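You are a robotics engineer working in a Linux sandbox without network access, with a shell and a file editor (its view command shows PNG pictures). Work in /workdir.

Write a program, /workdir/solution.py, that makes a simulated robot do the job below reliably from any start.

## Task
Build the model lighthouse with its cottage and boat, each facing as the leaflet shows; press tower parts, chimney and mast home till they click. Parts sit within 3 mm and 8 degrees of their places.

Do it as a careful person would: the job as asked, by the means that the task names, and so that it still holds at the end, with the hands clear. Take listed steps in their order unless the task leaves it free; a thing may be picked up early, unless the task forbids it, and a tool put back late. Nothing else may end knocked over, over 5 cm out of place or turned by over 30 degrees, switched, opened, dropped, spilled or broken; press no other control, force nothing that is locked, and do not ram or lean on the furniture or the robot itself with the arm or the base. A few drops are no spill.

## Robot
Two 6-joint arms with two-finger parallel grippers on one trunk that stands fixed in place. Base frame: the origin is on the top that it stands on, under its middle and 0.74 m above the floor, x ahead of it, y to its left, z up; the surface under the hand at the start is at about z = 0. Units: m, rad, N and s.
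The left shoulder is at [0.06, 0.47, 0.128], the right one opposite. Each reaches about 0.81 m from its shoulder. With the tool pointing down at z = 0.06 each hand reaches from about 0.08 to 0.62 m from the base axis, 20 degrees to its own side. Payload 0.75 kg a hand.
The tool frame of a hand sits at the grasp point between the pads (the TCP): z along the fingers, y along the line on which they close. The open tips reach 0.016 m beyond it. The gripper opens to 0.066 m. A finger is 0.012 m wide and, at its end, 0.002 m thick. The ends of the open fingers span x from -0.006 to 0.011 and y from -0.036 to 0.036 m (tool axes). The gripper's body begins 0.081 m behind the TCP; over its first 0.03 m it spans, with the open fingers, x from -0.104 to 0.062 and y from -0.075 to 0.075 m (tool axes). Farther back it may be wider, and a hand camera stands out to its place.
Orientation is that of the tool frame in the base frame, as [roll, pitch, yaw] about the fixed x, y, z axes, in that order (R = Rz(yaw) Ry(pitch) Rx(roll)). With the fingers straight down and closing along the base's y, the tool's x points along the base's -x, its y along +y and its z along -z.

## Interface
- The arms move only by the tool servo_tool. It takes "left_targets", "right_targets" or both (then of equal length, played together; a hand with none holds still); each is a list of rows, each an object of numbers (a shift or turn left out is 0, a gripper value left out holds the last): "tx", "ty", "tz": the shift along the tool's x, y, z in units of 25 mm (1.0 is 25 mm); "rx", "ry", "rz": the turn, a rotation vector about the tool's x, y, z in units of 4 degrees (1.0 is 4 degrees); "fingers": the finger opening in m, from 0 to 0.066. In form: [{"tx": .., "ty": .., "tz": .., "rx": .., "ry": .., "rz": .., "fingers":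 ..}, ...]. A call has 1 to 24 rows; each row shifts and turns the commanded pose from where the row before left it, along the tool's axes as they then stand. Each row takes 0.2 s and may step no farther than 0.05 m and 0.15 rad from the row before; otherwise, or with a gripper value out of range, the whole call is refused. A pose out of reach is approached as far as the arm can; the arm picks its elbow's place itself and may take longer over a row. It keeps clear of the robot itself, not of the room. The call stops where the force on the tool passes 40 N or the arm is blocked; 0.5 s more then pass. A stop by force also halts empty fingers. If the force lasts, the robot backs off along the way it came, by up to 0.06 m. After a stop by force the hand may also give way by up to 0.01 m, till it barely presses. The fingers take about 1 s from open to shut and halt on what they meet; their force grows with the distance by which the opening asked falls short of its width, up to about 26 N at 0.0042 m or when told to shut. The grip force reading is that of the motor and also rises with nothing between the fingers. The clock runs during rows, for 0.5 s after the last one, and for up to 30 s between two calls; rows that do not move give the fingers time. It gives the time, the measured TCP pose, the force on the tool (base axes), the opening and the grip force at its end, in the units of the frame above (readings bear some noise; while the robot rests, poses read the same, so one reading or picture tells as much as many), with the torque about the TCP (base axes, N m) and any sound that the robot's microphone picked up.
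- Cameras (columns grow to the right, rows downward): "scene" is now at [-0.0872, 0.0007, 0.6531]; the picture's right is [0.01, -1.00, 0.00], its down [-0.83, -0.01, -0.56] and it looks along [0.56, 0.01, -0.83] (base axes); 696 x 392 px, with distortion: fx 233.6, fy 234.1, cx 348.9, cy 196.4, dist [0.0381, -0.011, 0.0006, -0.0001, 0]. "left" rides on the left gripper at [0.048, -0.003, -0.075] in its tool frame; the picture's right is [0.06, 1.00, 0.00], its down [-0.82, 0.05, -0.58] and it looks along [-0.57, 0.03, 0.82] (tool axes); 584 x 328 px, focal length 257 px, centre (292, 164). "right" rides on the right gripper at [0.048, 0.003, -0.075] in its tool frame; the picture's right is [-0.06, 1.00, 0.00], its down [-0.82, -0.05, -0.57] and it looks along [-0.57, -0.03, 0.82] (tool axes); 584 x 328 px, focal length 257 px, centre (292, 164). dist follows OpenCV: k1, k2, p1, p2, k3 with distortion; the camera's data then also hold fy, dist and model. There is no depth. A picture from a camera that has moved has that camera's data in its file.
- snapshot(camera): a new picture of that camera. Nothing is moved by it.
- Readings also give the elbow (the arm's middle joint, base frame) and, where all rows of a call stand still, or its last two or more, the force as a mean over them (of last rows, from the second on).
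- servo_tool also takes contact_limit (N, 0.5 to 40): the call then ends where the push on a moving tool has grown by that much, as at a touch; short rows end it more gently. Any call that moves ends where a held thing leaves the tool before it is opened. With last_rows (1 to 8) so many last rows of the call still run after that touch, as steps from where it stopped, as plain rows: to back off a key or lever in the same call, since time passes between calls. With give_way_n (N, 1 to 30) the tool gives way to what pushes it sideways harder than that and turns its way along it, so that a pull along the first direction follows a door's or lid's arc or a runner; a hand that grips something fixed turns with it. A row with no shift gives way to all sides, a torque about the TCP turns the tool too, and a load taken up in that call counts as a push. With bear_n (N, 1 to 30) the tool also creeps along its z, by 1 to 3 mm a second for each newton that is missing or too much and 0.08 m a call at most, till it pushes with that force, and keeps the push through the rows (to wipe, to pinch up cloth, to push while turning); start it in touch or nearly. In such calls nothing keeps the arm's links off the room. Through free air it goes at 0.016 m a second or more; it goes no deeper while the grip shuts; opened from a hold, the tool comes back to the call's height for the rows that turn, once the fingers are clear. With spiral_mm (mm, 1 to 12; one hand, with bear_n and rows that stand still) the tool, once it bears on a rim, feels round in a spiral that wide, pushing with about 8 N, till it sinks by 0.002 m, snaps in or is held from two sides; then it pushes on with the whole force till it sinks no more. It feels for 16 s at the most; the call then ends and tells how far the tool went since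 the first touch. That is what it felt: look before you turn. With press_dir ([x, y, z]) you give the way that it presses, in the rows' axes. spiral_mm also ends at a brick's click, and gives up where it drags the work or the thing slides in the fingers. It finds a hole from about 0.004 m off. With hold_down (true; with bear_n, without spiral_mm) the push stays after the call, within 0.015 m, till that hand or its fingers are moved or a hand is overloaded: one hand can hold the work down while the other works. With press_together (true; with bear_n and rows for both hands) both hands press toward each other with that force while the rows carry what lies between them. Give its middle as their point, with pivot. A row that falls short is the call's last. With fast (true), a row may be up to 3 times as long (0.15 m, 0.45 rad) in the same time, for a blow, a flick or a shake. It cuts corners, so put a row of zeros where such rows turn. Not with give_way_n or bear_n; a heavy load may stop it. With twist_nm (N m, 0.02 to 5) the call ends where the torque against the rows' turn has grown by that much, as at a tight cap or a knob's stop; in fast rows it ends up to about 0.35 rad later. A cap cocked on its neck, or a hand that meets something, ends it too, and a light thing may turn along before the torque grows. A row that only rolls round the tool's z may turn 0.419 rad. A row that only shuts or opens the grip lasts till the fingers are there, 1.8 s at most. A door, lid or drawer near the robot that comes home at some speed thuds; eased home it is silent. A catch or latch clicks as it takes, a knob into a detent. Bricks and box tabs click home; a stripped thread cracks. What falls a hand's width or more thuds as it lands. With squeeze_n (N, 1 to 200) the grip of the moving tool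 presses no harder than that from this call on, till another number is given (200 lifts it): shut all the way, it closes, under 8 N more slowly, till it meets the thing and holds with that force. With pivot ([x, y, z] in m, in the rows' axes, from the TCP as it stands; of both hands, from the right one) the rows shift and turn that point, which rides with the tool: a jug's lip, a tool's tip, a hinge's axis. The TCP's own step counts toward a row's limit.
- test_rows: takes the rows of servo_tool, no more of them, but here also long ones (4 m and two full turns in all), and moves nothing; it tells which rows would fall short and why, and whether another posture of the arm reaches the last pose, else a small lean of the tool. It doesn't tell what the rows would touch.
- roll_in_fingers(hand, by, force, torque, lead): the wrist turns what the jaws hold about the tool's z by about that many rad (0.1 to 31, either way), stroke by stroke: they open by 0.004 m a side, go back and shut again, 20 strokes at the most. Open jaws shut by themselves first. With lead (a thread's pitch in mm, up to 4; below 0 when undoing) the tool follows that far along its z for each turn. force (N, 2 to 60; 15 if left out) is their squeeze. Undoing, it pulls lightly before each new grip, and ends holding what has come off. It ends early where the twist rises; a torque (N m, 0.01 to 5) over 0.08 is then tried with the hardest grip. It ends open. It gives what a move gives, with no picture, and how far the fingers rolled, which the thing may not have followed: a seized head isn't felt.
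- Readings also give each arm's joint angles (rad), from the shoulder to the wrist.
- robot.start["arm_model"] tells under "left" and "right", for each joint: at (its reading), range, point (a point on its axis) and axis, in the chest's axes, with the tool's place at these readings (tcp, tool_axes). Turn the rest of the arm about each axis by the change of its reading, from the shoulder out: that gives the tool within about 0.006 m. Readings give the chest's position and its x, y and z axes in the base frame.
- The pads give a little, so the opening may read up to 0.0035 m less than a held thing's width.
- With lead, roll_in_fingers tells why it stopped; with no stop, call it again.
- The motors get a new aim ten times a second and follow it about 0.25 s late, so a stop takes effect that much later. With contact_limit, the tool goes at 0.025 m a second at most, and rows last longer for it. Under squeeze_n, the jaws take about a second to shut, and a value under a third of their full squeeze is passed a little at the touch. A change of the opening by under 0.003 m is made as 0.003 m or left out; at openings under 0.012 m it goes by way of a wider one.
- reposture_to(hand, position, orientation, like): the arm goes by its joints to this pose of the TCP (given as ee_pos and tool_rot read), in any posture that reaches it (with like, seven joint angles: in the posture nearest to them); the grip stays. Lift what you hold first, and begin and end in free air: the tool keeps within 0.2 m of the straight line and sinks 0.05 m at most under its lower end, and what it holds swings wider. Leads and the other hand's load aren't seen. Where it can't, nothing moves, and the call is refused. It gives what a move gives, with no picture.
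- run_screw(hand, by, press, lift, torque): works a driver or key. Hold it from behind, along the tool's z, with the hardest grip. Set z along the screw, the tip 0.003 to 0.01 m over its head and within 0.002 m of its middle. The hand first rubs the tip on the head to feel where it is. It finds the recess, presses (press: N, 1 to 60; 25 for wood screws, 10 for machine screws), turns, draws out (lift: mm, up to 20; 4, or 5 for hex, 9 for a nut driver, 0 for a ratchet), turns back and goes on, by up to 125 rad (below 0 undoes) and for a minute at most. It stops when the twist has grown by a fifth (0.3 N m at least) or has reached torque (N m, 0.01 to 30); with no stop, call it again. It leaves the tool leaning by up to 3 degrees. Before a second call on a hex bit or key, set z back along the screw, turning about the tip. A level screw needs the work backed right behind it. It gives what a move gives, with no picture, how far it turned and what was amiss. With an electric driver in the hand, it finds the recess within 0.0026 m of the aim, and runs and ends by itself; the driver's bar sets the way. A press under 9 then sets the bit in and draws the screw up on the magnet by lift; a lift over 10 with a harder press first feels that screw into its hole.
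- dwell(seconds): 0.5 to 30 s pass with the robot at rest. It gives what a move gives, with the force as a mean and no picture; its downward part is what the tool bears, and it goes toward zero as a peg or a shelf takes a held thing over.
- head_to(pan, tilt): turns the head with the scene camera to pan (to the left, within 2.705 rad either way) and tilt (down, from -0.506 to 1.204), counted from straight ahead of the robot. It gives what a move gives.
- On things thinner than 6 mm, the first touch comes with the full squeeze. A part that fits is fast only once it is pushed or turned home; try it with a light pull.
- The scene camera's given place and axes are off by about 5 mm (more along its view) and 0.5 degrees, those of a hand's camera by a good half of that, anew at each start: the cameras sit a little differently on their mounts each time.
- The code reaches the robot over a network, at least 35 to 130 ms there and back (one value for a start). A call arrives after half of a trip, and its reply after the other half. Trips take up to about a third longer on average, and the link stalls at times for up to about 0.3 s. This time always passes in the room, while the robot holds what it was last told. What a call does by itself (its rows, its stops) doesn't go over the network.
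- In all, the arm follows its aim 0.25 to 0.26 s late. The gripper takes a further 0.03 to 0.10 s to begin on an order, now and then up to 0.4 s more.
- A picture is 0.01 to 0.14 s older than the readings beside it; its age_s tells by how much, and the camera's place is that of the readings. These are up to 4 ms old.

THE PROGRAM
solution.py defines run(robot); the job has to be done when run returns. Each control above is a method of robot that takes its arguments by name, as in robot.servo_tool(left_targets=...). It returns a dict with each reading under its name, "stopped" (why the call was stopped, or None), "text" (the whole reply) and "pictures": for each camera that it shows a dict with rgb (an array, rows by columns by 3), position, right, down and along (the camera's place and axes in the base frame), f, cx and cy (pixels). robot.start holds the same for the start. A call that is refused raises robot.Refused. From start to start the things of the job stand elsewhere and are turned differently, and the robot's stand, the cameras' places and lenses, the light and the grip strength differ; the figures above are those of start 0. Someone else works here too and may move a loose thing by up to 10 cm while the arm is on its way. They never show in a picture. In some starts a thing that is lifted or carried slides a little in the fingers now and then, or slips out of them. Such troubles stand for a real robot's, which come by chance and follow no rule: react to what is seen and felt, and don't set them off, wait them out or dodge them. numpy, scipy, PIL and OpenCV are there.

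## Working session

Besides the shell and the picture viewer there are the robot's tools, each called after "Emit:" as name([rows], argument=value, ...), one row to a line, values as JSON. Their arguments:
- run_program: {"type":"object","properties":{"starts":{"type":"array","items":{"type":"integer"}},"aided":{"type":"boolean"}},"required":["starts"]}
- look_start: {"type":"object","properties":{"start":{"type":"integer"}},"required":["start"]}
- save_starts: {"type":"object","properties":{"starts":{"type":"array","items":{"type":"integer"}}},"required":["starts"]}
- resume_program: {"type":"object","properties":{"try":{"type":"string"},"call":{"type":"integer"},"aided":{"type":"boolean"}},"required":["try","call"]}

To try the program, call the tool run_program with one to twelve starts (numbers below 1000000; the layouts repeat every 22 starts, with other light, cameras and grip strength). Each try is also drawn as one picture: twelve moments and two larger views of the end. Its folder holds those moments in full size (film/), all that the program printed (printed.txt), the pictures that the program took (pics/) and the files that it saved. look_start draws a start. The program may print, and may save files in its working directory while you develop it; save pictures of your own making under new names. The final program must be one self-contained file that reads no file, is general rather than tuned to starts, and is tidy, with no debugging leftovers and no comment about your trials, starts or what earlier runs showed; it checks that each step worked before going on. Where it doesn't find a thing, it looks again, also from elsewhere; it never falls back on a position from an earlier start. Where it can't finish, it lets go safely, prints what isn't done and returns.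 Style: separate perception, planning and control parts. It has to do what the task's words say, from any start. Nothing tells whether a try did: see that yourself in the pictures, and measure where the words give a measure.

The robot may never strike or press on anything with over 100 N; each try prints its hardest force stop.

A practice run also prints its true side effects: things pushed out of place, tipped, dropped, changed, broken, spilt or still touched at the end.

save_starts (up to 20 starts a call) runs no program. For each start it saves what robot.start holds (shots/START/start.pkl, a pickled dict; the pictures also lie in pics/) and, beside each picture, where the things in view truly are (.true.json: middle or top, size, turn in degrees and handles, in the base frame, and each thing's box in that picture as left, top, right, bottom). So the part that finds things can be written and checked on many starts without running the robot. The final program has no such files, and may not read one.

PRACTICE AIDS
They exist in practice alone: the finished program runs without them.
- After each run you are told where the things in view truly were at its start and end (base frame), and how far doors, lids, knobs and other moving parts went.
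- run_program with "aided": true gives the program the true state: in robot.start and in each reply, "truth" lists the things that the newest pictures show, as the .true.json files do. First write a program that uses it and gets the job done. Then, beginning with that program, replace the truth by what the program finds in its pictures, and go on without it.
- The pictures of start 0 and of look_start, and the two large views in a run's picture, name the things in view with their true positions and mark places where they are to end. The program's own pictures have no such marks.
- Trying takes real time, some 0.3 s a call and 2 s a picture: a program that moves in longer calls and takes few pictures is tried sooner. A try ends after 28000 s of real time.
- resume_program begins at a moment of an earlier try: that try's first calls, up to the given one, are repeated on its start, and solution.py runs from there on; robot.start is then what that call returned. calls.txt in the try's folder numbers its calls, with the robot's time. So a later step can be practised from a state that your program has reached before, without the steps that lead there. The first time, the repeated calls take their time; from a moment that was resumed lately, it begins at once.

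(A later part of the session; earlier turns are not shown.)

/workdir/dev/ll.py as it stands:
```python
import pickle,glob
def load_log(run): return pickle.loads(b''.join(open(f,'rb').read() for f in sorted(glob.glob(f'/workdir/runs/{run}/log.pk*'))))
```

```bash
cd /workdir && cat src/58_search.py; sed -n 1,140p src/55_world.py
```

```text
# ======================================================================================
# Perception: finding things whose place isn't known
# ======================================================================================

@dataclass(eq=False)
class Guess:
    kind: Kind
    pose: np.ndarray
    score: float
    level: bool = True    # it lies on level ground

    def doubt(self, shift, angle):
        return resting_doubt(self.kind, self.pose, shift, angle) if self.level else spread(shift + MM, angle)


def resting_doubt(kind, pose, shift, angle):
    """The covariance of a pose on level ground."""
    spins = kind.round and abs(pose[2, 2]) > 0.99
    return spread((shift, shift, 0.4 * MM), (0.15 * DEG, 0.15 * DEG, 0.1 * DEG if spins else angle))


def orientations(kind, rest, step):
    """A resting pose turned all round, with the piece's middle over the origin."""
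    rest = shifted(rest, -apply(rest, kind.mesh.middle) * (1, 1, 0))
    upright = abs(rest[2, 2]) > 0.99
    angles = [0] if kind.round and upright else np.arange(0, 360 / (kind.fold if upright else 1 + kind.reversible), step)
    return frame(rotation=turn(2, np.array(angles) * DEG)) @ rest


def sampled(view, mask, seen, materials):
    """For points in a camera's frame: how much they look like the materials, and how much that counts."""
    index = np.clip(np.rint(view.project(seen)), 0, view.size - 1).astype(int)
    weight = mask[index[..., 1], index[..., 0]] / np.maximum(norm(seen), 0.2) ** 2
    return view.likeness()[materials, index[..., 1], index[..., 0]], weight


def paint_scores(views, masks, mesh, pose, places):
    """How well the colours agree with a body in this pose, shifted to each of the places."""
    points, normals, paint = mesh.scatter(60)
    points, normals = apply(pose, points), normals @ pose[:3, :3].T
    total, weight = np.zeros(len(places)), np.full(len(places), 8.0)
    for view, mask in zip(views, masks):
        seen = apply(inverse(view.pose), places)[:, None] + points @ view.pose[:3, :3]
        likeness, shown = sampled(view, mask, seen, paint)
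        shown *= np.maximum(-(unit(seen) * (normals @ view.pose[:3, :3])).sum(-1), 0)
        total += (shown * likeness).sum(1)
        weight += shown.sum(1)
    return total / weight


def blob_scores(views, masks, mesh, middles):
    """How much a small body's main colours show at these points, and how much around them."""
    main = np.flatnonzero(np.bincount(mesh.paint, mesh.areas) > 0.2 * mesh.areas.sum())
    ring = turn(2, np.arange(6) * 60 * DEG)[:, 0] * (1.2 * mesh.radius + 3 * MM)
    totals, weights = np.zeros((2, len(middles))), np.ones((2, len(middles)))
    for view, mask in zip(views, masks):
        seen = apply(inverse(view.pose), middles)
        likeness, shown = sampled(view, mask, seen, main[:, None])
        totals[0] += likeness.max(0) * shown
        weights[0] += shown
        some = np.flatnonzero(shown)
        likeness, shown = sampled(view, mask, seen[some, None] + ring, main[:, None, None])
        totals[1, some] += (likeness.max(0) * shown).sum(1)
        weights[1, some] += shown.sum(1)
    return totals / weights


def colour_peaks(world, views, masks, kind, poses, allowed, count):
    """The places on the ground where the colours suit a piece best, each as a score and the poses that suit it."""
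    mesh, small = kind.mesh, not kind.large
    places = ground_grid(np.clip(mesh.radius / 8, 2.5 * MM, 20 * MM))
    places = places[allowed(places)]
    around = np.zeros(len(places))
    if small:
        places[:, 2] = world.floor(places)
        within, around = blob_scores(views, masks, mesh, places + apply(poses[0], mesh.middle))
        order = np.argsort(around - within)[:1200]
        order = order[within[order] - around[order] > 0.1]
        places, around = places[order], around[order]
    if not len(places):
        return []
    scores, peaks = np.array([paint_scores(views, masks, mesh, pose, places) for pose in poses]) - 0.7 * around, []
    while len(peaks) < count and scores.max() > 0.15:
        near = norm(places - places[scores.max(0).argmax()]) < 0.8 * mesh.radius + 5 * MM
        local = np.where(near, scores, 0)
        best = [index for index in np.argsort(-local.max(1))[:8 if small else None] if local[index].max() > 0.75 * local.max()]
        peaks.append((local.max(), [shifted(poses[index], places[local[index].argmax()]) for index in best]))
        scores[:, near] = 0
    return peaks


def appraise(world, views, kind, poses, level):
    """Fits a piece from rough poses at one place, and judges it by edges and colours in all views."""
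    others, mesh = world.bodies(), kind.mesh
    outlines = [(view, view.outline([(mesh, poses[0])] + others)) for view in views]
    weights = {view: outline.share ** 2 * np.sqrt(len(outline.points) * outline.gap)
               for view, outline in outlines if outline is not None and outline.share > 0.25}
    ranked = sorted(weights, key=weights.get, reverse=True)[:3]
    guesses = [Guess(kind, pose, 0.0, level) for pose in poses]
    for rank, view in enumerate(ranked):
        for guess in guesses:
            bodies = [(mesh, guess.pose)] + others
            outline = view.outline(bodies)
            doubt = guess.doubt(3 * MM, 3 * DEG) if rank else guess.doubt(3 * MM + mesh.radius / 10, 9 * DEG)
            fit = None if outline is None else register(view, bodies, doubt, outline)
            if fit is not None:
                merit = fit.quality * np.sqrt(colour_match(view, [(mesh, fit.pose)] + others))
                guess.score += merit * weights[view] / sum(weights[view] for view in ranked)
                guess.pose = guess.pose if rank else fit.pose
        guesses = sorted(guesses, key=lambda guess: -guess.score)[:3]
    return guesses[0]


def guess_places(world, views, kind, resting, allowed, count=3, level=True):
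    """The best few explanations of the views by a piece in one of these resting poses. A lost one may lie on the model."""
    def guesses_on(grounds, allowed, most):
        known = [apply(thing.placed(), thing.kind.mesh.hull) for thing in world.present() if thing.kind.name not in grounds]
        masks = [view.usable & ~view.cover(known) for view in views]
        peaks = [peak for rest in resting for peak in colour_peaks(world, views, masks, kind, orientations(kind, rest, 20), allowed, count)]
        return [appraise(world, views, kind, poses, level) for _, poses in sorted(peaks, key=lambda peak: -peak[0])[:most]]

    if kind.on and kind.name in world.things:
        guesses = guesses_on(["tray", "island"], lambda places: allowed(places) & ~built_over(world, places), 14)
        guesses += guesses_on(["tray", "island", *(thing.name for thing in world.fitted())],
                              lambda places: allowed(places) & built_over(world, places), 5)
        guesses = [guess for guess in guesses if built_over(world, apply(guess.pose, kind.mesh.scatter(60)[0])).mean() < 0.2]
    else:
        guesses = guesses_on(["tray"], allowed, 14)
    if kind.large:    # a fit across a large thing can agree with two or three of its sides
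        variants = [frame((x, y, 0), turn(2, angle)) for x in (0, -0.025, 0.025) for y in (0, -0.025, 0.025) for angle in (0, np.pi / 2)]
        guesses = [appraise(world, views, kind, [guess.pose @ variant], level) for guess in guesses for variant in variants]
    return sorted(guesses, key=lambda guess: -guess.score)


def built_over(world, points):
    """Whether points lie in or under fitted pieces."""
    return world.floor(points) > np.maximum(points[:, 2] + 4 * MM, (ROCK_TOP + 1) * MM)


def footprint(kind, pose):
    return cv2.convexHull(apply(pose, kind.mesh.hull)[:, :2].astype("f4") / MM)


def taken(world, kind, pose):
    """Whether a known thing of a piece's own sort stands on the ground that the piece would take up."""
    own = footprint(kind, pose)
    others = [footprint(thing.kind, thing.placed()) for thing in world.present()
              if thing.parent is None and (thing.kind.large if kind.large else thing.kind.on)]
    return any(cv2.intersectConvexConvex(own, other)[0] > (0.06 if kind.large else 0.3) * min(cv2.contourArea(own), cv2.contourArea(other))
               for other in others)


def first_rests(kind):
    """How a piece is laid out at first: upright, and one that tips easily also on its side."""
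    return [shifted(rests(kind)[0], UP * 3 * MM * (kind.stand == "holder"))] + rests(kind)[1:] * (kind.name == "chimney")


def nearest_rest(kind, pose):
    """The resting pose that has the same side down as this pose."""
    return max(rests(kind), key=lambda rest: -abs(rest[2, 2] - pose[2, 2]) if kind.round else rest[2, :3] @ pose[2, :3])


def grounded(world, kind, pose):
    """The pose nearest to this one in which a piece rests on the ground."""
    spins = turn(2, np.arange(0, 360, 2 if kind.lathed else 360 // kind.fold) * DEG)
    ups = np.vstack([rest[2, :3] @ spins * (1, 1, sign) for rest in rests(kind) for sign in (1, -1)[:1 + kind.reversible]])
    rotation = Rotation.align_vectors(UP, pose[:3, :3] @ ups[(ups @ pose[2, :3]).argmax()])[0].as_matrix() @ pose[:3, :3]
    middle = apply(pose, kind.mesh.middle)
    height = world.floor(middle[None])[0] - (kind.mesh.hull @ rotation[2]).min()
    return frame(np.r_[(middle - rotation @ kind.mesh.middle)[:2], height], rotation)


def enter(world, guess):
    return world.put(guess.kind.name, guess.kind, guess.pose, guess.doubt(2 * MM, 5 * DEG), world.things["island"])


def identify(world, views, resting, allowed, thresholds):
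    """Enters the missing pieces that the views show, the clearest first. Gives them with their scores."""
    scores = {}
    for least in thresholds:
        guesses = [guess for kind in PARTS if not world.knows(kind.name)
                   for guess in guess_places(world, views, kind, resting(kind), lambda places: allowed(kind, places))]
        for guess in sorted(guesses, key=lambda guess: -guess.score):
            if guess.score > least and not world.knows(guess.kind.name) and not taken(world, guess.kind, guess.pose):
                thing = world.things.get(guess.kind.name)
                if thing is not None and norm(thing.middle() - apply(guess.pose, guess.kind.mesh.middle)) < 0.01:
                    thing.faintest *= 0.6    # it had only been overlooked
                scores[enter(world, guess)] = guess.score
    return scores


def recognise(world, views, thing, place):
    """Settles from close views how a piece lies at a place, trying the likely ways first. It is lost if it isn't there."""
    kind, thing.lost = thing.kind, True
    ways = [(first_rests(kind), True, -0.02), (rests(kind), True, 0.04), (tumbles(kind), False, 0.05)]
    best = appraise(world, views, kind, [grounded(world, kind, thing.placed())], True)
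    for resting, level, lead in ways if len(views) > 1 else ways[:1]:
        guesses = guess_places(world, views, kind, resting, lambda places: norm((places - place)[:, :2]) < 0.03, 2, level)
        if guesses and guesses[0].score > best.score + lead:
            best = guesses[0]
        if best.score > 0.68:
            break
    if best.score > (0.38 if best.level else 0.44) and world.ground.firm(apply(best.pose, kind.mesh.middle)[None], 0)[0]:
        enter(world, best)
    return best.score


def reconsider(world, views, thing):
    """Tries whether the views are better explained by a piece that stands askew at its place."""
    kind, seat, lost, thing.lost = thing.kind, world.own_seat(thing), thing.lost, True
    steps = [np.r_[UP * height * MM, turn(2, azimuth * DEG)[:, 0] * 18 * DEG]
             for height in (kind.depth / 2, kind.depth) for azimuth in range(0, 360, 45)]
    askew = appraise(world, views, kind, [nudge(seat, step) for step in steps], False)
    if askew.score > max(appraise(world, views, kind, [thing.placed()], True).score + 0.08, 0.4):
        world.reseat(thing, 0, spread(1.5 * MM, 3 * DEG))
        thing.pose, lost = inverse(thing.parent.placed()) @ askew.pose, False
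    thing.lost = lost


def reconsider_held(world, shot, thing, pivot):
    """Tries whether a shot is better explained by a piece that has slid far in the fingers, or turned far between their tips."""
    kind, pose, tool, thing.lost = thing.kind, thing.placed(), thing.parent.placed(), True
    poses = [nudge(frame(pivot), np.r_[0, 0, 0, tool[:3, 1] * angle * DEG]) @ shifted(pose, UP * height * MM - pivot)
             for angle in (0, -20, 20, -40, 40) for height in (0, 9, -9, -18, -27)]
    slipped = appraise(world, [shot.view], kind, poses, False)
    score = shot.qualities[thing.name] * np.sqrt(colour_match(shot.view, [(kind.mesh, pose)] + world.bodies()))
    thing.lost = False
    if slipped.score > max(score + 0.2, 0.5):
        thing.pose = inverse(tool) @ slipped.pose
        world.loosen(thing, spread(1.5 * MM, 3 * DEG))
        world.sight(shot, thing)


def facings(world, views, thing):
    """The poses in which a piece shows much the same outline, and how well the colours in the views suit each."""
    kind, pose, others = thing.kind, thing.placed(), world.bodies(thing)
    poses = pose @ frame(rotation=turn(2, np.arange(kind.facings) * 2 * np.pi / kind.facings))
    scores = np.zeros(len(poses))
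    for view in views:
        grids = [interior(view, [(kind.mesh, pose)] + others, 800) for pose in poses[[0, len(poses) // 2]]]
        pixels = np.vstack([grid[0] for grid in grids])
        if len(pixels) > 20:
            odds = np.array([likelihood(view.lookup(view.tones(), pixels), material) for material in range(len(MATERIALS))])
            odds[0] = odds[:3].max(0)
            odds = np.log(odds / odds[[0, *np.unique(kind.mesh.paint)]].max(0) + 0.02)
            paints = np.array([view.cast([(kind.mesh, pose)], pixels)[2] for pose in poses])
            scores += odds[paints, np.arange(len(pixels))].sum(1) * grids[0][2] / 2
    return poses, scores - scores.max()
# ======================================================================================
# Perception: the world
# ======================================================================================

def reading(reply, side):
    return frame(reply[side + "_ee_pos"], Rotation.from_euler("xyz", reply[side + "_tool_rot"]).as_matrix())


def joints_in(reply, side):
    """The joint angles; the pose is read more finely than the joints are."""
    coarse, fine = np.delete(reply[side + "_joint angles"], 2), backward(side, reading(reply, side))
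    return fine if np.abs(fine - coarse).max() < 0.03 else coarse


@dataclass(eq=False)
class Shot:
    """A hand camera's picture with the state of its arm."""
    view: View
    side: str
    joints: np.ndarray
    qualities: dict = field(default_factory=dict)    # of the fit of each thing
    absent: list = field(default_factory=list)       # the things that should show plainly, but don't

    def sight(self, target):
        return unit(target - self.view.pose[:3, 3])


class Ground:
    """A map of the table: how far each place is from its edge, and from clutter that lies on it."""

    CELL, CLUTTER_TOP = 0.005, 0.15

    def __init__(self):
        self.low = WORKSPACE[0] - WORKSPACE[1] - 0.2
        self.shape = np.rint(2 * (WORKSPACE[1] + 0.2) / self.CELL).astype(int)
        self.inland, self.room = np.ones(self.shape), np.ones(self.shape)

    def survey(self, view, things, middle):
        """Maps the table that has these things on it and lies around the middle."""
        places = np.pad(np.moveaxis(np.indices(self.shape), 0, -1) * self.CELL + self.low, ((0, 0), (0, 0), (0, 1)))
        edges = [table_edge(view, (middle[0] + 0.07, 0, 0), 0, 0.5)]
        edges += [table_edge(view, (WORKSPACE[0, 0], SHOULDER[side][1], 0), -SENSE[side] * 90 * DEG, 0.3) for side in SIDES]
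        self.inland = np.min([distance - places @ outward for outward, distance in edges], 0)
        pixels = view.pixels(places)
        free = view.usable & ~view.cover([apply(thing.placed(), thing.kind.mesh.hull) for thing in things], 2)
        oddness = norm((view.lookup(view.tones(), pixels) - PALETTE["table"][:3]) / (0.12, 0.16, 1))
        own = (np.min([norm(places - SHOULDER[side]) for side in SIDES], 0) < 0.24) | (places[..., 0] < 0.15)
        clutter = opened((self.inland > 0) & view.lookup(free, pixels) & (oddness > 2.5) & ~own, 13)
        clutter |= np.abs(places[..., 1]) > WORKSPACE[1, 1] + 0.12
        self.room = np.minimum(cv2.distanceTransform((~clutter).astype("u1"), cv2.DIST_L2, 5) * self.CELL, 1)

    def cells(self, points):
        return tuple(np.clip(np.rint((points[:, :2] - self.low) / self.CELL).astype(int), 0, self.shape - 1).T)

    def distance(self, points):
        """How far points are from the table and the clutter on it."""
        return np.minimum(points[:, 2], np.hypot(self.room[self.cells(points)], np.maximum(points[:, 2] - self.CLUTTER_TOP, 0)))

    def firm(self, points, margin):
        return self.inland[self.cells(points)] > margin


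def table_edge(view, start, azimuth, half_length):
    """The line, going out from a start toward about this azimuth, at which the table's warm colour ends: its normal and its distance."""
    axes, distances = turn(2, azimuth + np.arange(-9, 9.1, 1.5) * DEG), np.arange(0, 0.5, 0.005)
    lines = np.stack(np.meshgrid(distances, np.arange(-half_length, half_length, 0.01), 0, indexing="ij"), -1)[:, :, 0]
    inner, outer = (view.lookup(view.tones(), view.pixels((lines + (gap, 0, 0)) @ np.swapaxes(axes, 1, 2)[:, None] + start))
                    for gap in (-0.012, 0.012))
    steps = np.clip((inner - outer) @ (1, -1, 0), -0.25, 0.25).mean(-1)
    angle, distance = np.unravel_index(steps.argmax(), steps.shape)
    return axes[angle, :, 0], distances[distance] + axes[angle, :, 0] @ start


def opened(mask, width):
    """The parts of a mask that are at least so many cells wide."""
    return cv2.morphologyEx(mask.astype("u1"), cv2.MORPH_OPEN, cv2.getStructuringElement(cv2.MORPH_ELLIPSE, (width, width))) > 0


class World:
    """What is known about the things on the table, the arms and their cameras."""

    def __init__(self, start):
        self.belief, self.things, self.ground = Belief(), {}, Ground()
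        self.tools = {side: Tool(self.belief, side, joints_in(start, side)) for side in SIDES}
        self.openings = {side: start[side + "_opening"] for side in SIDES}
        self.casts = {side: [] for side in SIDES}
        self.clicks = 0        # the joints that have snapped home and not popped out
        self.pops = 0          # the joints that have popped out since all were last shut
        self.mounts = {side: inverse(reading(start, side)) @ View(start["pictures"][side]).pose for side in SIDES}
        self.cameras = {side: Node(self.belief, self.mounts[side], MOUNT_DOUBT, self.tools[side]) for side in SIDES}

    def put(self, name, kind, pose, covariance, beside=None):
        """Enters a thing, or gives a known one a fresh place. The covariance may be relative to another node."""
        if name not in self.things:
            self.things[name] = Thing(self.belief, name, kind, pose, covariance)
        thing = self.things[name]
        thing.pose, thing.parent, thing.lost = pose if beside is None else inverse(beside.placed()) @ pose, beside, False
        self.belief.reset(thing.slots, np.zeros((6, 6)))
        self.belief.attach(thing, None, covariance)
        return thing

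    def loosen(self, thing, noise):
        """Allows for a thing having shifted by so much (base frame)."""
        self.belief.attach(thing, thing.parent, noise)

    def hear(self, reply):
        sounds = reply.get("heard") or ""
        self.clicks += sounds.count("snap") - sounds.count("pop")
        self.pops += sounds.count("pop")
        return reply

    def fitted(self):
        return [self.things[kind.name] for kind in PARTS if kind.name in self.things and self.things[kind.name].home]

    def undone(self, *more):
        """How many joints of the fitted pieces, and of any more, have yet to click."""
        return sum(thing.kind.clicks for thing in {*more, *self.fitted()}) - self.clicks

    def clicked(self, thing):
        return thing.kind.clicks and self.undone(thing) <= 0

    def present(self):
        return [thing for thing in self.things.values() if thing.known()]

    def knows(self, name):
        return name in self.things and self.things[name].known()

    def held(self, side):
        return [thing for thing in self.present() if thing.parent is self.tools[side]]

    def covered(self, thing):
        return any(other.parent is thing for other in self.present())

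    def near(self, place, reach):
        """The things within reach of a place, nearest first."""
        distances = {thing: norm(thing.middle() - place) - thing.kind.mesh.radius for thing in self.present()}
        return sorted((thing for thing in distances if distances[thing] < reach), key=distances.get)

    def seat(self, kind):
        """Where a piece belongs."""
```

```bash
cd /workdir && head -75 runs/056_start185/log.txt | grep -v -E "travel|grip" | cut -c1-220; awk '/== 455 exam/,/== 500/' runs/056_start185/log.txt | grep -v -E "travel|grip|creep" | cut -c1-200 | head -40; echo; head -110 runs/056_start163/log.txt | grep -v -E "travel|grip" | cut -c1-220; cat dev/t52.py; cat dev/t65.py
```

```text
== 2 survey_table
  look 13 l islan 0.76 st 0.90 
  look 16 l islan 0.72 st 0.90 
  look 19 l ft 0.94 
  look 23 l ft 0.94 islan 0.80 st 0.86 
  look 28 r islan 0.76 ft 0.96 
  look 31 r islan 0.74 st 0.93 
  look 34 r st 0.84 
  look 38 r st 0.85 islan 0.77 ft 0.95 
  identified wwr 0.72 chimney 0.71 nwr 0.69 cottage 0.63 dome 0.63 wrr 0.62 foot 0.61 wheelhouse 0.61 roof 0.59 nrr 0.59 boat 0.56 beacon 0.65 glass 0.57 mast 0.52 gallery 0.50
== 38 examine chimney [0.601 0.113 0.006]
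  look 43 l islan 0.86 mast 0.90 
  recognised 0.81 True
  look 46 l islan 0.64 ft 0.95 mast 0.64 
  recognised 0.76 True
  examined True 
== 46 examine mast [0.643 0.211 0.036]
  look 49 l ft 0.90 wheel 0.81 chimn 0.92 
  recognised 0.74 True
  examined True 
== 49 examine gallery [ 0.438 -0.394  0.015]
  look 54 r st 0.98 nrr 0.82 
  recognised 0.48 True
  look 58 r st 0.91 glass 0.66 wrr 0.88 nrr 0.82 foot 0.63 
  recognised 0.70 True
  examined True 
== 58 examine foot [ 0.43  -0.238  0.029]
  look 61 r islan 0.63 st 0.96 dome 0.83 
  recognised 0.62 True
  facings best 48 margin 282
  look 65 r st 0.85 glass 0.79 nrr 0.70 galle 0.37 
  recognised 0.64 True
  facings best 52 margin 222
  look 70 r islan 0.80 st 0.99 glass 0.68 
  facings best 0 margin 2977
  examined True 
== 70 pick foot right exact w56 lean 20 at [ 0.428 -0.237  0.03 ] q [ 0.4   0.41  1.73  0.43  1.01 -1.74]
  look 74 r islan 0.72 st 0.98 dome 0.85 foot 0.63 
    75 creep e[0.2 -2.3 0.8] lag 4 -1 -7 3 1 3 F 1 -0 6 op 66.1 
    76 creep e[-1.1 -0.3 -0.8] lag 2 -8 0 3 -11 -6 F -4 -3 2 op 66.1 
  look 77 r islan 0.61 st 0.95 dome 0.73 foot 0.64 
    78 creep e[1.2 0.1 1.4] lag 2 -3 -2 5 -2 -3 F 0 -0 4 op 66.1 
    79 creep e[0.9 0.3 1.7] lag 1 0 -1 6 -1 -4 F 2 1 4 op 66.1 
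    80 creep e[1.6 0.5 0.9] lag 2 -4 4 4 -5 -6 F 2 -1 5 op 66.1 
  look 81 r islan 0.66 st 0.94 dome 0.72 foot 0.67 
    82 creep e[-0.6 0.3 -1.4] lag 1 -6 1 4 -3 -5 F -5 -2 2 op 66.1 
    83 creep e[-1.0 1.1 0.1] lag 0 -7 5 4 -9 -4 F 1 1 4 op 66.1 
    84 creep e[-0.7 0.3 -2.3] lag 0 -9 0 2 -1 -1 F 3 1 2 op 66.1 
    85 creep e[-0.3 -0.2 0.8] lag 0 -4 -1 2 -1 2 F 1 1 4 op 66.1 
  look 86 r islan 0.63 dome 0.70 foot 0.71 
    87 creep e[-0.5 -0.0 0.4] lag -1 -3 -2 4 0 0 F 1 1 6 op 66.1 
== 455 examine gallery [ 0.462 -0.39   0.008]
  look 460 r st 0.99 glass 0.61 
  recognised 0.58 True
  look 464 r st 0.99 glass 0.55 
  recognised 0.66 True
  examined True 
TROUBLE 464 no arm can bring the gallery to its place
== 464 examine gallery [ 0.457 -0.395  0.008]
  look 467 r islan 0.73 st 0.94 glass 0.63 
  recognised 0.53 True
  look 471 r st 0.93 
  recognised 0.60 True
  examined True 
TROUBLE 471 no arm can bring the gallery to its place
== 471 examine gallery [ 0.466 -0.397  0.015]
  look 474 r st 0.94 
  recognised 0.52 True
  look 478 r islan 0.74 st 0.94 glass 0.63 
  recognised 0.66 True
  examined True 
TROUBLE 478 no arm can bring the gallery to its place
== 478 examine gallery [ 0.469 -0.399  0.013]
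  look 481 r islan 0.76 st 0.93 glass 0.65 
  recognised 0.60 True
  look 485 r st 0.91 
  recognised 0.56 True
  examined True 
== 485 pick gallery right exact w54 lean 35 at [ 0.465 -0.396  0.027] q [ 0.45  0.32  2.01 -0.82  0.84  1.9 ]
  look 489 r st 0.95 galle 0.58 
  look 492 r st 0.90 galle 0.66 
  look 496 r st 0.90 galle 0.65 
  look 501 r galle 0.61 
  look 514 r galle 0.68 
== 514 fit gallery right exact w54 lean 34 at [ 0.443 -0.018  0.228] q [ 0.88  0.43  1.08 -0.06  1.02  0.11]
  look 517 r galle 0.62 nwr 0.66 
  look 522 r galle 0.62 nwr 0.69 
  look 526 r galle 0.61 nwr 0.79 
    527 lower0 e[-0.5 0.2 -5.0] lag 2 -7 -8 0 0 -1 F -6 -6 -1 op 52.8  rel[1.0 -0.3 11.7] tilt 0.6
    528 lower0 e[-0.7 1.1 -1.5] lag 0 -3 -10 0 4 -1 F -2 -3 2 op 52.8  rel[0.2 0.8 10.2] tilt 0.6
    529 lower0 e[-0.1 0.7 -3.8] lag 0 -8 -10 -1 4 0 F -8 -10 -3 op 52.8  rel[0.1 1.3 6.4] tilt 1.0

== 2 survey_table
  look 13 l islan 0.83 st 0.88 
  look 16 l islan 0.80 st 0.88 
  look 19 l ft 0.98 
  look 23 l ft 0.89 islan 0.88 st 0.91 
  look 28 r islan 0.84 ft 0.92 
  look 31 r islan 0.87 st 0.96 
  look 34 r st 0.92 
  look 38 r st 0.83 islan 0.90 ft 0.96 
  identified wwr 0.85 foot 0.83 nwr 0.83 dome 0.81 roof 0.80 chimney 0.78 wrr 0.77 nrr 0.77 gallery 0.76 wheelhouse 0.74 mast 0.71 boat 0.66 beacon 0.58 cottage 0.75
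== 38 examine chimney [0.598 0.112 0.006]
  look 43 l islan 0.85 mast 0.96 
  recognised 0.83 True
  look 46 l islan 0.77 ft 0.97 mast 0.88 
  recognised 0.84 True
  examined True 
== 46 search ['glass']
  look 49 l islan 0.91 ft 0.91 wheel 0.89 mast 0.87 boat 0.83 chimn 0.85 
  identified 
  look 53 l islan 0.89 ft 0.96 chimn 0.89 
  identified 
  look 57 l islan 0.88 ft 0.92 roof 0.88 cotta 0.86 boat 0.69 
  identified 
  look 63 r islan 0.92 ft 0.95 
  identified glass 0.51
== 63 examine glass [0.319 0.109 0.019]
  look 70 l islan 0.77 
  recognised 0.43 True
  look 77 r ft 0.90 
  recognised 0.61 True
  examined True 
== 77 examine foot [ 0.426 -0.236  0.028]
  look 80 r islan 0.84 st 0.90 dome 0.92 
  recognised 0.89 True
  facings best 0 margin 1324
  examined True 
== 80 pick foot right exact w56 lean 20 at [ 0.427 -0.236  0.029] q [ 0.4   0.41  1.74  0.44  1.   -1.75]
  look 84 r islan 0.83 st 0.98 dome 0.91 foot 0.86 
    85 creep e[0.6 -1.7 1.2] lag 4 -3 -3 0 -3 2 F 1 0 4 op 66.1 
    86 creep e[0.7 -0.1 0.5] lag 2 -5 0 2 -3 -3 F 2 0 4 op 66.1 
  look 87 r islan 0.79 st 0.95 dome 0.88 foot 0.89 
    88 creep e[1.4 -0.2 -0.3] lag 3 -6 2 5 -1 -5 F 1 -1 4 op 66.1 
    89 creep e[0.2 -0.3 -0.6] lag 3 -5 -2 4 2 -6 F 2 -0 4 op 66.1 
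    90 creep e[-1.8 0.4 -0.7] lag 1 0 -11 2 10 0 F 2 -0 5 op 66.1 
  look 91 r islan 0.74 st 0.95 dome 0.90 foot 0.85 
    92 creep e[-2.6 0.3 -1.1] lag -1 -1 -11 3 3 -3 F -4 -1 3 op 66.1 
    93 creep e[-2.6 0.4 -0.8] lag -3 -3 -10 5 -2 -5 F -4 -2 3 op 66.1 
    94 creep e[-0.3 0.6 -0.5] lag -4 -6 -5 7 -4 -7 F -3 -2 4 op 66.1 
    95 creep e[1.9 -0.1 0.8] lag 0 -5 -4 1 -2 7 F 2 1 5 op 66.1 
  look 96 r islan 0.77 dome 0.92 foot 0.83 
    97 creep e[1.6 -0.3 0.8] lag 1 -3 -5 1 0 3 F 0 0 3 op 66.1 
    98 creep e[0.9 0.1 0.8] lag 1 -3 -4 0 1 4 F 1 0 5 op 66.1 
    100 creep e[-2.0 -1.3 -4.4] lag 3 -32 -10 0 0 1 F 0 1 -7 op 55.6 
    101 creep e[-1.5 0.1 -3.7] lag 0 -34 -13 1 6 -2 F 1 -0 -8 op 55.6 
    102 creep e[-1.4 0.5 -1.5] lag 0 -34 -13 0 3 6 F 0 0 -8 op 55.6 
    103 creep e[-0.4 0.3 0.3] lag -1 -30 -17 0 8 4 F 1 2 -7 op 55.6 
  look 105 r foot 0.85 
== 105 fit foot right exact w56 lean 20 at [ 0.443 -0.014  0.055] q [ 0.87  0.7   1.13 -0.03  0.95  0.12]
  look 108 r foot 0.86 islan 0.84 
    109 creep e[-1.0 -0.7 1.1] lag 0 -5 -15 2 -7 -2 F -9 -11 -1 op 55.6  rel[-8.2 -7.9 53.3] tilt 0.4
    110 creep e[-1.0 0.6 1.3] lag -3 -6 -11 6 -11 -8 F -10 -12 -2 op 55.6  rel[-5.8 -4.3 44.1] tilt 0.3
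    111 creep e[0.4 1.9 4.6] lag -3 0 -12 3 -1 -1 F -1 1 3 op 55.6  rel[-1.9 -0.4 37.9] tilt 0.8
    112 creep e[-1.3 -0.1 -4.0] lag -3 -6 -18 0 0 -2 F -10 -12 -1 op 55.6  rel[-1.4 -0.2 20.0] tilt 0.3
  look 113 r foot 0.80 islan 0.88 
    114 creep e[0.5 1.3 -1.9] lag -2 -32 -6 -1 -4 0 F 11 14 -1 op 55.6  rel[0.5 1.3 19.4] tilt 0.2
    115 creep e[1.0 0.8 0.9] lag -1 -34 3 -4 -13 3 F 9 11 -1 op 55.6  rel[1.0 0.8 19.6] tilt 0.2
    116 creep e[0.8 0.2 -2.6] lag 0 -36 -3 -6 -1 7 F 12 15 -1 op 55.6  rel[0.8 0.2 13.4] tilt 0.1
  look 117 r foot 0.84 islan 0.90 
    118 lower0 e[-2.0 -1.5 -4.0] lag 0 -3 -14 -3 0 5 F -7 -7 -0 op 55.6  rel[-1.1 -1.4 9.6] tilt 0.5
    119 lower0 e[0.0 0.0 0.0] lag 0 -1 -14 -3 0 5 F -9 -10 0 op 55.6  rel[-1.1 -1.4 9.6] tilt 0.5
    120 lower3 e[0.1 0.1 -0.1] lag 0 2 -13 -3 0 5 F -6 -7 2 op 55.6  rel[-1.0 -1.3 9.5] tilt 0.5
    121 lower6 e[0.1 0.9 -4.2] lag -2 -3 -4 0 1 -1 F -6 -7 0 op 55.6  rel[-0.9 -0.6 5.3] tilt 0.8
  look 122 r foot 0.82 
    123 press3 e[0.1 -0.0 -1.3] lag 0 1 -3 2 5 -1 F 3 4 5 op 55.6  rel[-0.7 -0.8 4.2] tilt 0.2
    124 press6 e[-0.4 -0.4 -3.0] lag 0 2 0 1 4 0 F 2 0 5 op 55.6  rel[-1.1 -1.3 1.2] tilt 0.5
    125 press6 e[-0.0 0.0 -0.1] lag 0 7 0 1 1 0 F 1 1 8 op 55.6  rel[-1.1 -1.3 1.1] tilt 0.5
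  !! 126  snap
    126 press9 e[0.4 0.6 -1.4] lag 0 11 0 0 10 2 F 4 6 12 op 55.6  rel[-0.7 -0.7 -0.3] tilt 0.3
  pressed [-0.718 -0.663 -0.326]
    127 cmd e[-0.1 -0.0 0.1] lag 0 -20 -3 0 -3 0 F -4 -8 -3 op 55.6  rel[-0.9 -0.7 -0.2] tilt 0.4
    129 creep e[-1.7 -1.4 -6.3] lag 0 -30 -12 0 0 -3 F -1 -1 -4 op 64.8 
exec(open('/workdir/dev/lib.py').read())
for a in sys.argv[1:]:
    run,n,name=a.split(':'); job=ck(run,int(n)); w=job.world; th=w.things[name]; out=a
    for i in range(6):
        t=time.time()
        try: m=plan_move(w,th)
        except Trouble as e: print(e); break
        qs=[w.tools[m.side].joints_for(P@m.hold.tool) for P in (m.source,m.target)]
        print(a,m.thing.name,m.side,'exact' if m.hold.exact else 'pinch',m.source[:3,3].round(3),'->',m.target[:3,3].round(3),'lean %d %d'%tuple(lean_of(P@m.hold.tool) for P in (m.source,m.target)),qs[0].round(2),qs[1].round(2),'%.0fs'%(time.time()-t),m.hold.cost)
        if m.final: break
        w.put(m.thing.name,m.thing.kind,m.target,spread(MM,DEG))
"""replays logged replies from a checkpoint through the present code till the calls differ. t65 run ck ncalls"""
import sys,os,glob
os.makedirs('/tmp/rp',exist_ok=True); os.chdir('/tmp/rp'); [os.remove(f) for f in glob.glob('*.jpg')]
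for _f in sorted(glob.glob('/workdir/src/*.py')): exec(compile(open(_f).read(),_f,'exec'))
from ll import load_log
run_,c,cnt=sys.argv[1],int(sys.argv[2]),int(sys.argv[3]); ST,LL=load_log(run_); LL=[l for l in LL if l[2] is not None]
RESUME=(run_,c); CAP=c+cnt
def FIX(job):
    if not hasattr(job.world,'casts'):
        C=job.world.casts={s:[] for s in SIDES}
        for n,k,r in LL[:c]:
            if n=='snapshot' and k['camera'] in C and len(C[k['camera']])<25: View(r['pictures'][k['camera']],C[k['camera']]).tones()
    for t in job.world.things.values(): t.__dict__.setdefault('clarity',1.)
exec(open('/workdir/dev/x_trace.py').read()); KEEP=False
class Fake:
    start=ST; i=c
    class Refused(Exception): pass
    def __getattr__(s,name):
        def call(**k):
            if LL[s.i][0]!=name or (name=='snapshot' and k!=LL[s.i][1]): raise SystemError('diverged at %d'%s.i)
            s.i+=1; return LL[s.i-1][2]
        return call
Job.wind_up=lambda s:0
exec(os.environ.get('X',''))
import contextlib
with contextlib.redirect_stdout(io.StringIO()): run(Fake())
print(''.join(l[:150].rstrip()+'\n' for l in open('log.txt') if l.split() and (l.split()[0] in('look','==','examined','sits','TROUBLE','recognised') or 'Error' in l.split()[0])))
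```

```bash
cd /workdir && grep -n "galle" runs/056_start185/log.txt | head -30 | cut -c1-150; python3 -c "
import cv2,numpy as np
ims=[cv2.resize(cv2.imread('runs/056_start%d/v%04d.jpg'%n),None,fx=.75,fy=.75) for n in ((185,58),(185,460),(185,464),(185,478),(163,34),(163,38),(163,70),(163,77))]
cv2.imwrite('/tmp/m.png',np.vstack([np.hstack(ims[i:i+2]) for i in range(0,8,2)]))"; sed -n 140,260p src/55_world.py
```

```text
21:  identified wwr 0.72 chimney 0.71 nwr 0.69 cottage 0.63 dome 0.63 wrr 0.62 foot 0.61 wheelhouse 0.61 roof 0.59 nrr 0.59 boat 0.56 beacon 0.65 glas
36:== 49 examine gallery [ 0.438 -0.394  0.015]
51:  look 65 r st 0.85 glass 0.79 nrr 0.70 galle 0.37 
458:TROUBLE 455 no arm can bring the gallery to its place
459:== 455 examine gallery [ 0.462 -0.39   0.008]
468:TROUBLE 464 no arm can bring the gallery to its place
469:== 464 examine gallery [ 0.457 -0.395  0.008]
477:TROUBLE 471 no arm can bring the gallery to its place
478:== 471 examine gallery [ 0.466 -0.397  0.015]
486:TROUBLE 478 no arm can bring the gallery to its place
487:== 478 examine gallery [ 0.469 -0.399  0.013]
495:== 485 pick gallery right exact w54 lean 35 at [ 0.465 -0.396  0.027] q [ 0.45  0.32  2.01 -0.82  0.84  1.9 ]
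498:  look 489 r st 0.95 galle 0.58 
501:  look 492 r st 0.90 galle 0.66 
505:  look 496 r st 0.90 galle 0.65 
510:  look 501 r galle 0.61 
522:  look 514 r galle 0.68 
523:== 514 fit gallery right exact w54 lean 34 at [ 0.443 -0.018  0.228] q [ 0.88  0.43  1.08 -0.06  1.02  0.11]
525:  look 517 r galle 0.62 nwr 0.66 
530:  look 522 r galle 0.62 nwr 0.69 
534:  look 526 r galle 0.61 nwr 0.79 
538:  look 530 r galle 0.61 
544:== 536 inspect gallery
549:  look 544 l islan 0.82 galle 0.68 nwr 0.88 nrr 0.89 wwr 0.70 
551:== 544 press again gallery
552:== 544 pick gallery right top w13 lean 40 at [ 0.443 -0.02   0.247] q [ 0.88  0.37  1.16 -0.05  0.92  0.11]
556:  look 550 r galle 0.62 
559:  look 553 r galle 0.57 
563:  look 557 r galle 0.64 
568:  look 562 r galle 0.67 
        """Where a piece belongs."""
        return self.things[kind.on].placed() @ frame(np.array(kind.seat) * MM)

    def own_seat(self, thing):
        """Of the poses in which a piece sits in its place, the one nearest to how it is turned now."""
        kind = thing.kind
        seats = self.seat(kind) @ frame(rotation=turn(2, np.arange(0, 360, 1 if kind.round else 360 / kind.fold) * DEG))
        if kind.reversible:
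            seats = np.r_[seats, seats @ frame(2 * kind.mesh.middle, turn(1, np.pi))]
        return seats[(seats[:, :3, :3] * thing.placed()[:3, :3]).sum((1, 2)).argmax()]

    def misfit(self, thing):
        """How far the lower end of a piece is from its place, and how far the piece is tilted and turned."""
        place, seat = self.seat(thing.kind)[:3, 3], self.own_seat(thing)
        return np.r_[apply(thing.placed() @ inverse(seat), place) - place, difference(thing.placed(), seat)[3:]]

    def sits(self, thing, height=2.6 * MM, tilt=6 * DEG):
        """Whether a piece is on its peg, no more than so high over its place and so much tilted."""
        miss = self.misfit(thing)
        return norm(miss[:2]) < 2.8 * MM and miss[2] < height and norm(miss[3:5]) < tilt and abs(miss[5]) < 7.5 * DEG

    def on_peg(self, thing):
        return self.sits(thing, (thing.kind.depth - 2) * MM) or self.sits(thing, (thing.kind.depth - 4) * MM, 16 * DEG)

    def reseat(self, thing, height, covariance):
        """Supposes a piece to be at a height over its place."""
        support = self.things[thing.kind.on]
        thing.pose, thing.parent = inverse(support.placed()) @ shifted(self.own_seat(thing), UP * height), support
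        thing.lost = False
        self.belief.reset(thing.slots, covariance)

    def floor(self, points):
        """The height of the table, tray, island or fitted piece under points."""
        heights = np.zeros(len(points))
        for thing in self.present():
            base = sum(kind.seat[2] for kind in stack(thing.kind)) * MM
            for pose, half, radius in thing.kind.solids if thing.home or thing.kind.name in ("tray", "island") else ():
                if half[:2].min() > (0.006 if thing.home else 0.02):
                    outside = np.abs(apply(inverse(thing.placed() @ pose), points)[:, :2]) - half[:2]
                    heights = np.maximum(heights, (base + pose[2, 3] + half[2]) * (norm(np.maximum(outside + radius, 0)) <= radius))
        return heights

    def bodies(self, without=None):
        return [(thing.kind.mesh, thing.placed()) for thing in self.present() if thing is not without]

    def take(self, picture, side):
        """Makes a shot of a hand camera's picture, with the fingers masked."""
        view, tool = View(picture, self.casts[side]), self.tools[side]
        joints = backward(side, view.pose @ inverse(self.mounts[side]))
        if np.abs(joints - tool.joints).max() < 0.05:
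            tool.note(joints)
        view.pose = self.cameras[side].placed()
        view.usable &= ~view.cover([apply(tool.placed(), cloud) for cloud in finger_hulls(self.openings[side])], 2)
        return Shot(view, side, tool.joints)

    def views(self, shots):
        """The views of shots, placed by what is now known about the arms."""
        for shot in shots:
            shot.view.pose = self.tools[shot.side].at(shot.joints) @ self.cameras[shot.side].pose
        return [shot.view for shot in shots]

    def match(self, view, camera, thing, slack=0):
        """Fits a thing in a view. Gives None if it is out of sight."""
        pose, matrix = self.belief.relative(thing, camera)
        bodies = [(thing.kind.mesh, pose)] + self.bodies(thing)
        outline = view.outline(bodies)
        length = 0 if outline is None else len(outline.points) * outline.gap
        if length < 30 or (length < 150 and outline.share < 0.2):
            return None
        held = thing.parent is camera.parent    # the looks at a held piece share their errors, and the hand shades it
        prior = matrix @ self.belief.covariance @ matrix.T + (1 + 2 * held) * view.bias(thing.kind.mesh, pose, outline) + slack
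        fit = register(view, bodies, prior, outline)
        if fit is None:
            return None
        colours = 1 if held else colour_match(view, [(thing.kind.mesh, fit.pose)] + bodies[1:]) / 0.45
        found = Match(matrix, prior, difference(fit.pose, pose), fit.information,
                      fit.quality * np.clip(colours, 0.6 * thing.kind.mesh.pale, 1), outline.share)
        if surprise(found.step, prior) > 30:
            found.quality = 0.0
        return found

    def sight(self, shot, thing, slack=None):
        """Fits a thing in a shot and learns from it; slack is how far it may have been shifted since it was last seen.

        Gives the quality of the fit, or None if the thing is out of sight.
        """
        view, camera = shot.view, self.cameras[shot.side]
        view.pose = camera.placed()
        found = self.match(view, camera, thing)
        if found is None:
            return None
        freer = None if slack is None else self.match(view, camera, thing, slack)
        if freer and surprise(freer.step, found.prior) > 14:
            steady = thing.parent is camera.parent and found.quality > thing.clarity - 0.06
            lead = 0.2 if steady and surprise(freer.step - found.step, found.prior) > 14 else -0.03
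            if freer.quality > max(found.quality + lead, GOOD_FIT):
                self.loosen(thing, slack)
                found = self.match(view, camera, thing) or found
        if found.quality > GOOD_FIT:
            self.belief.absorb(found.matrix, found.prior, found.step, found.information)
            view.pose, thing.clarity = camera.placed(), found.quality
        shot.qualities[thing.name] = found.quality
        if found.quality < thing.faintest and found.share > 0.45:
            shot.absent.append(thing)
        return found.quality


@dataclass
class Match:
    matrix: np.ndarray          # how the thing's pose, judged from the camera, depends on the state
    prior: np.ndarray
    step: np.ndarray            # from the expected pose to the one that fits
    information: np.ndarray
    quality: float
    share: float                # how much of the thing's edges is in sight


MOUNT_DOUBT = spread(1.6 * MM, 0.25 * DEG)
```

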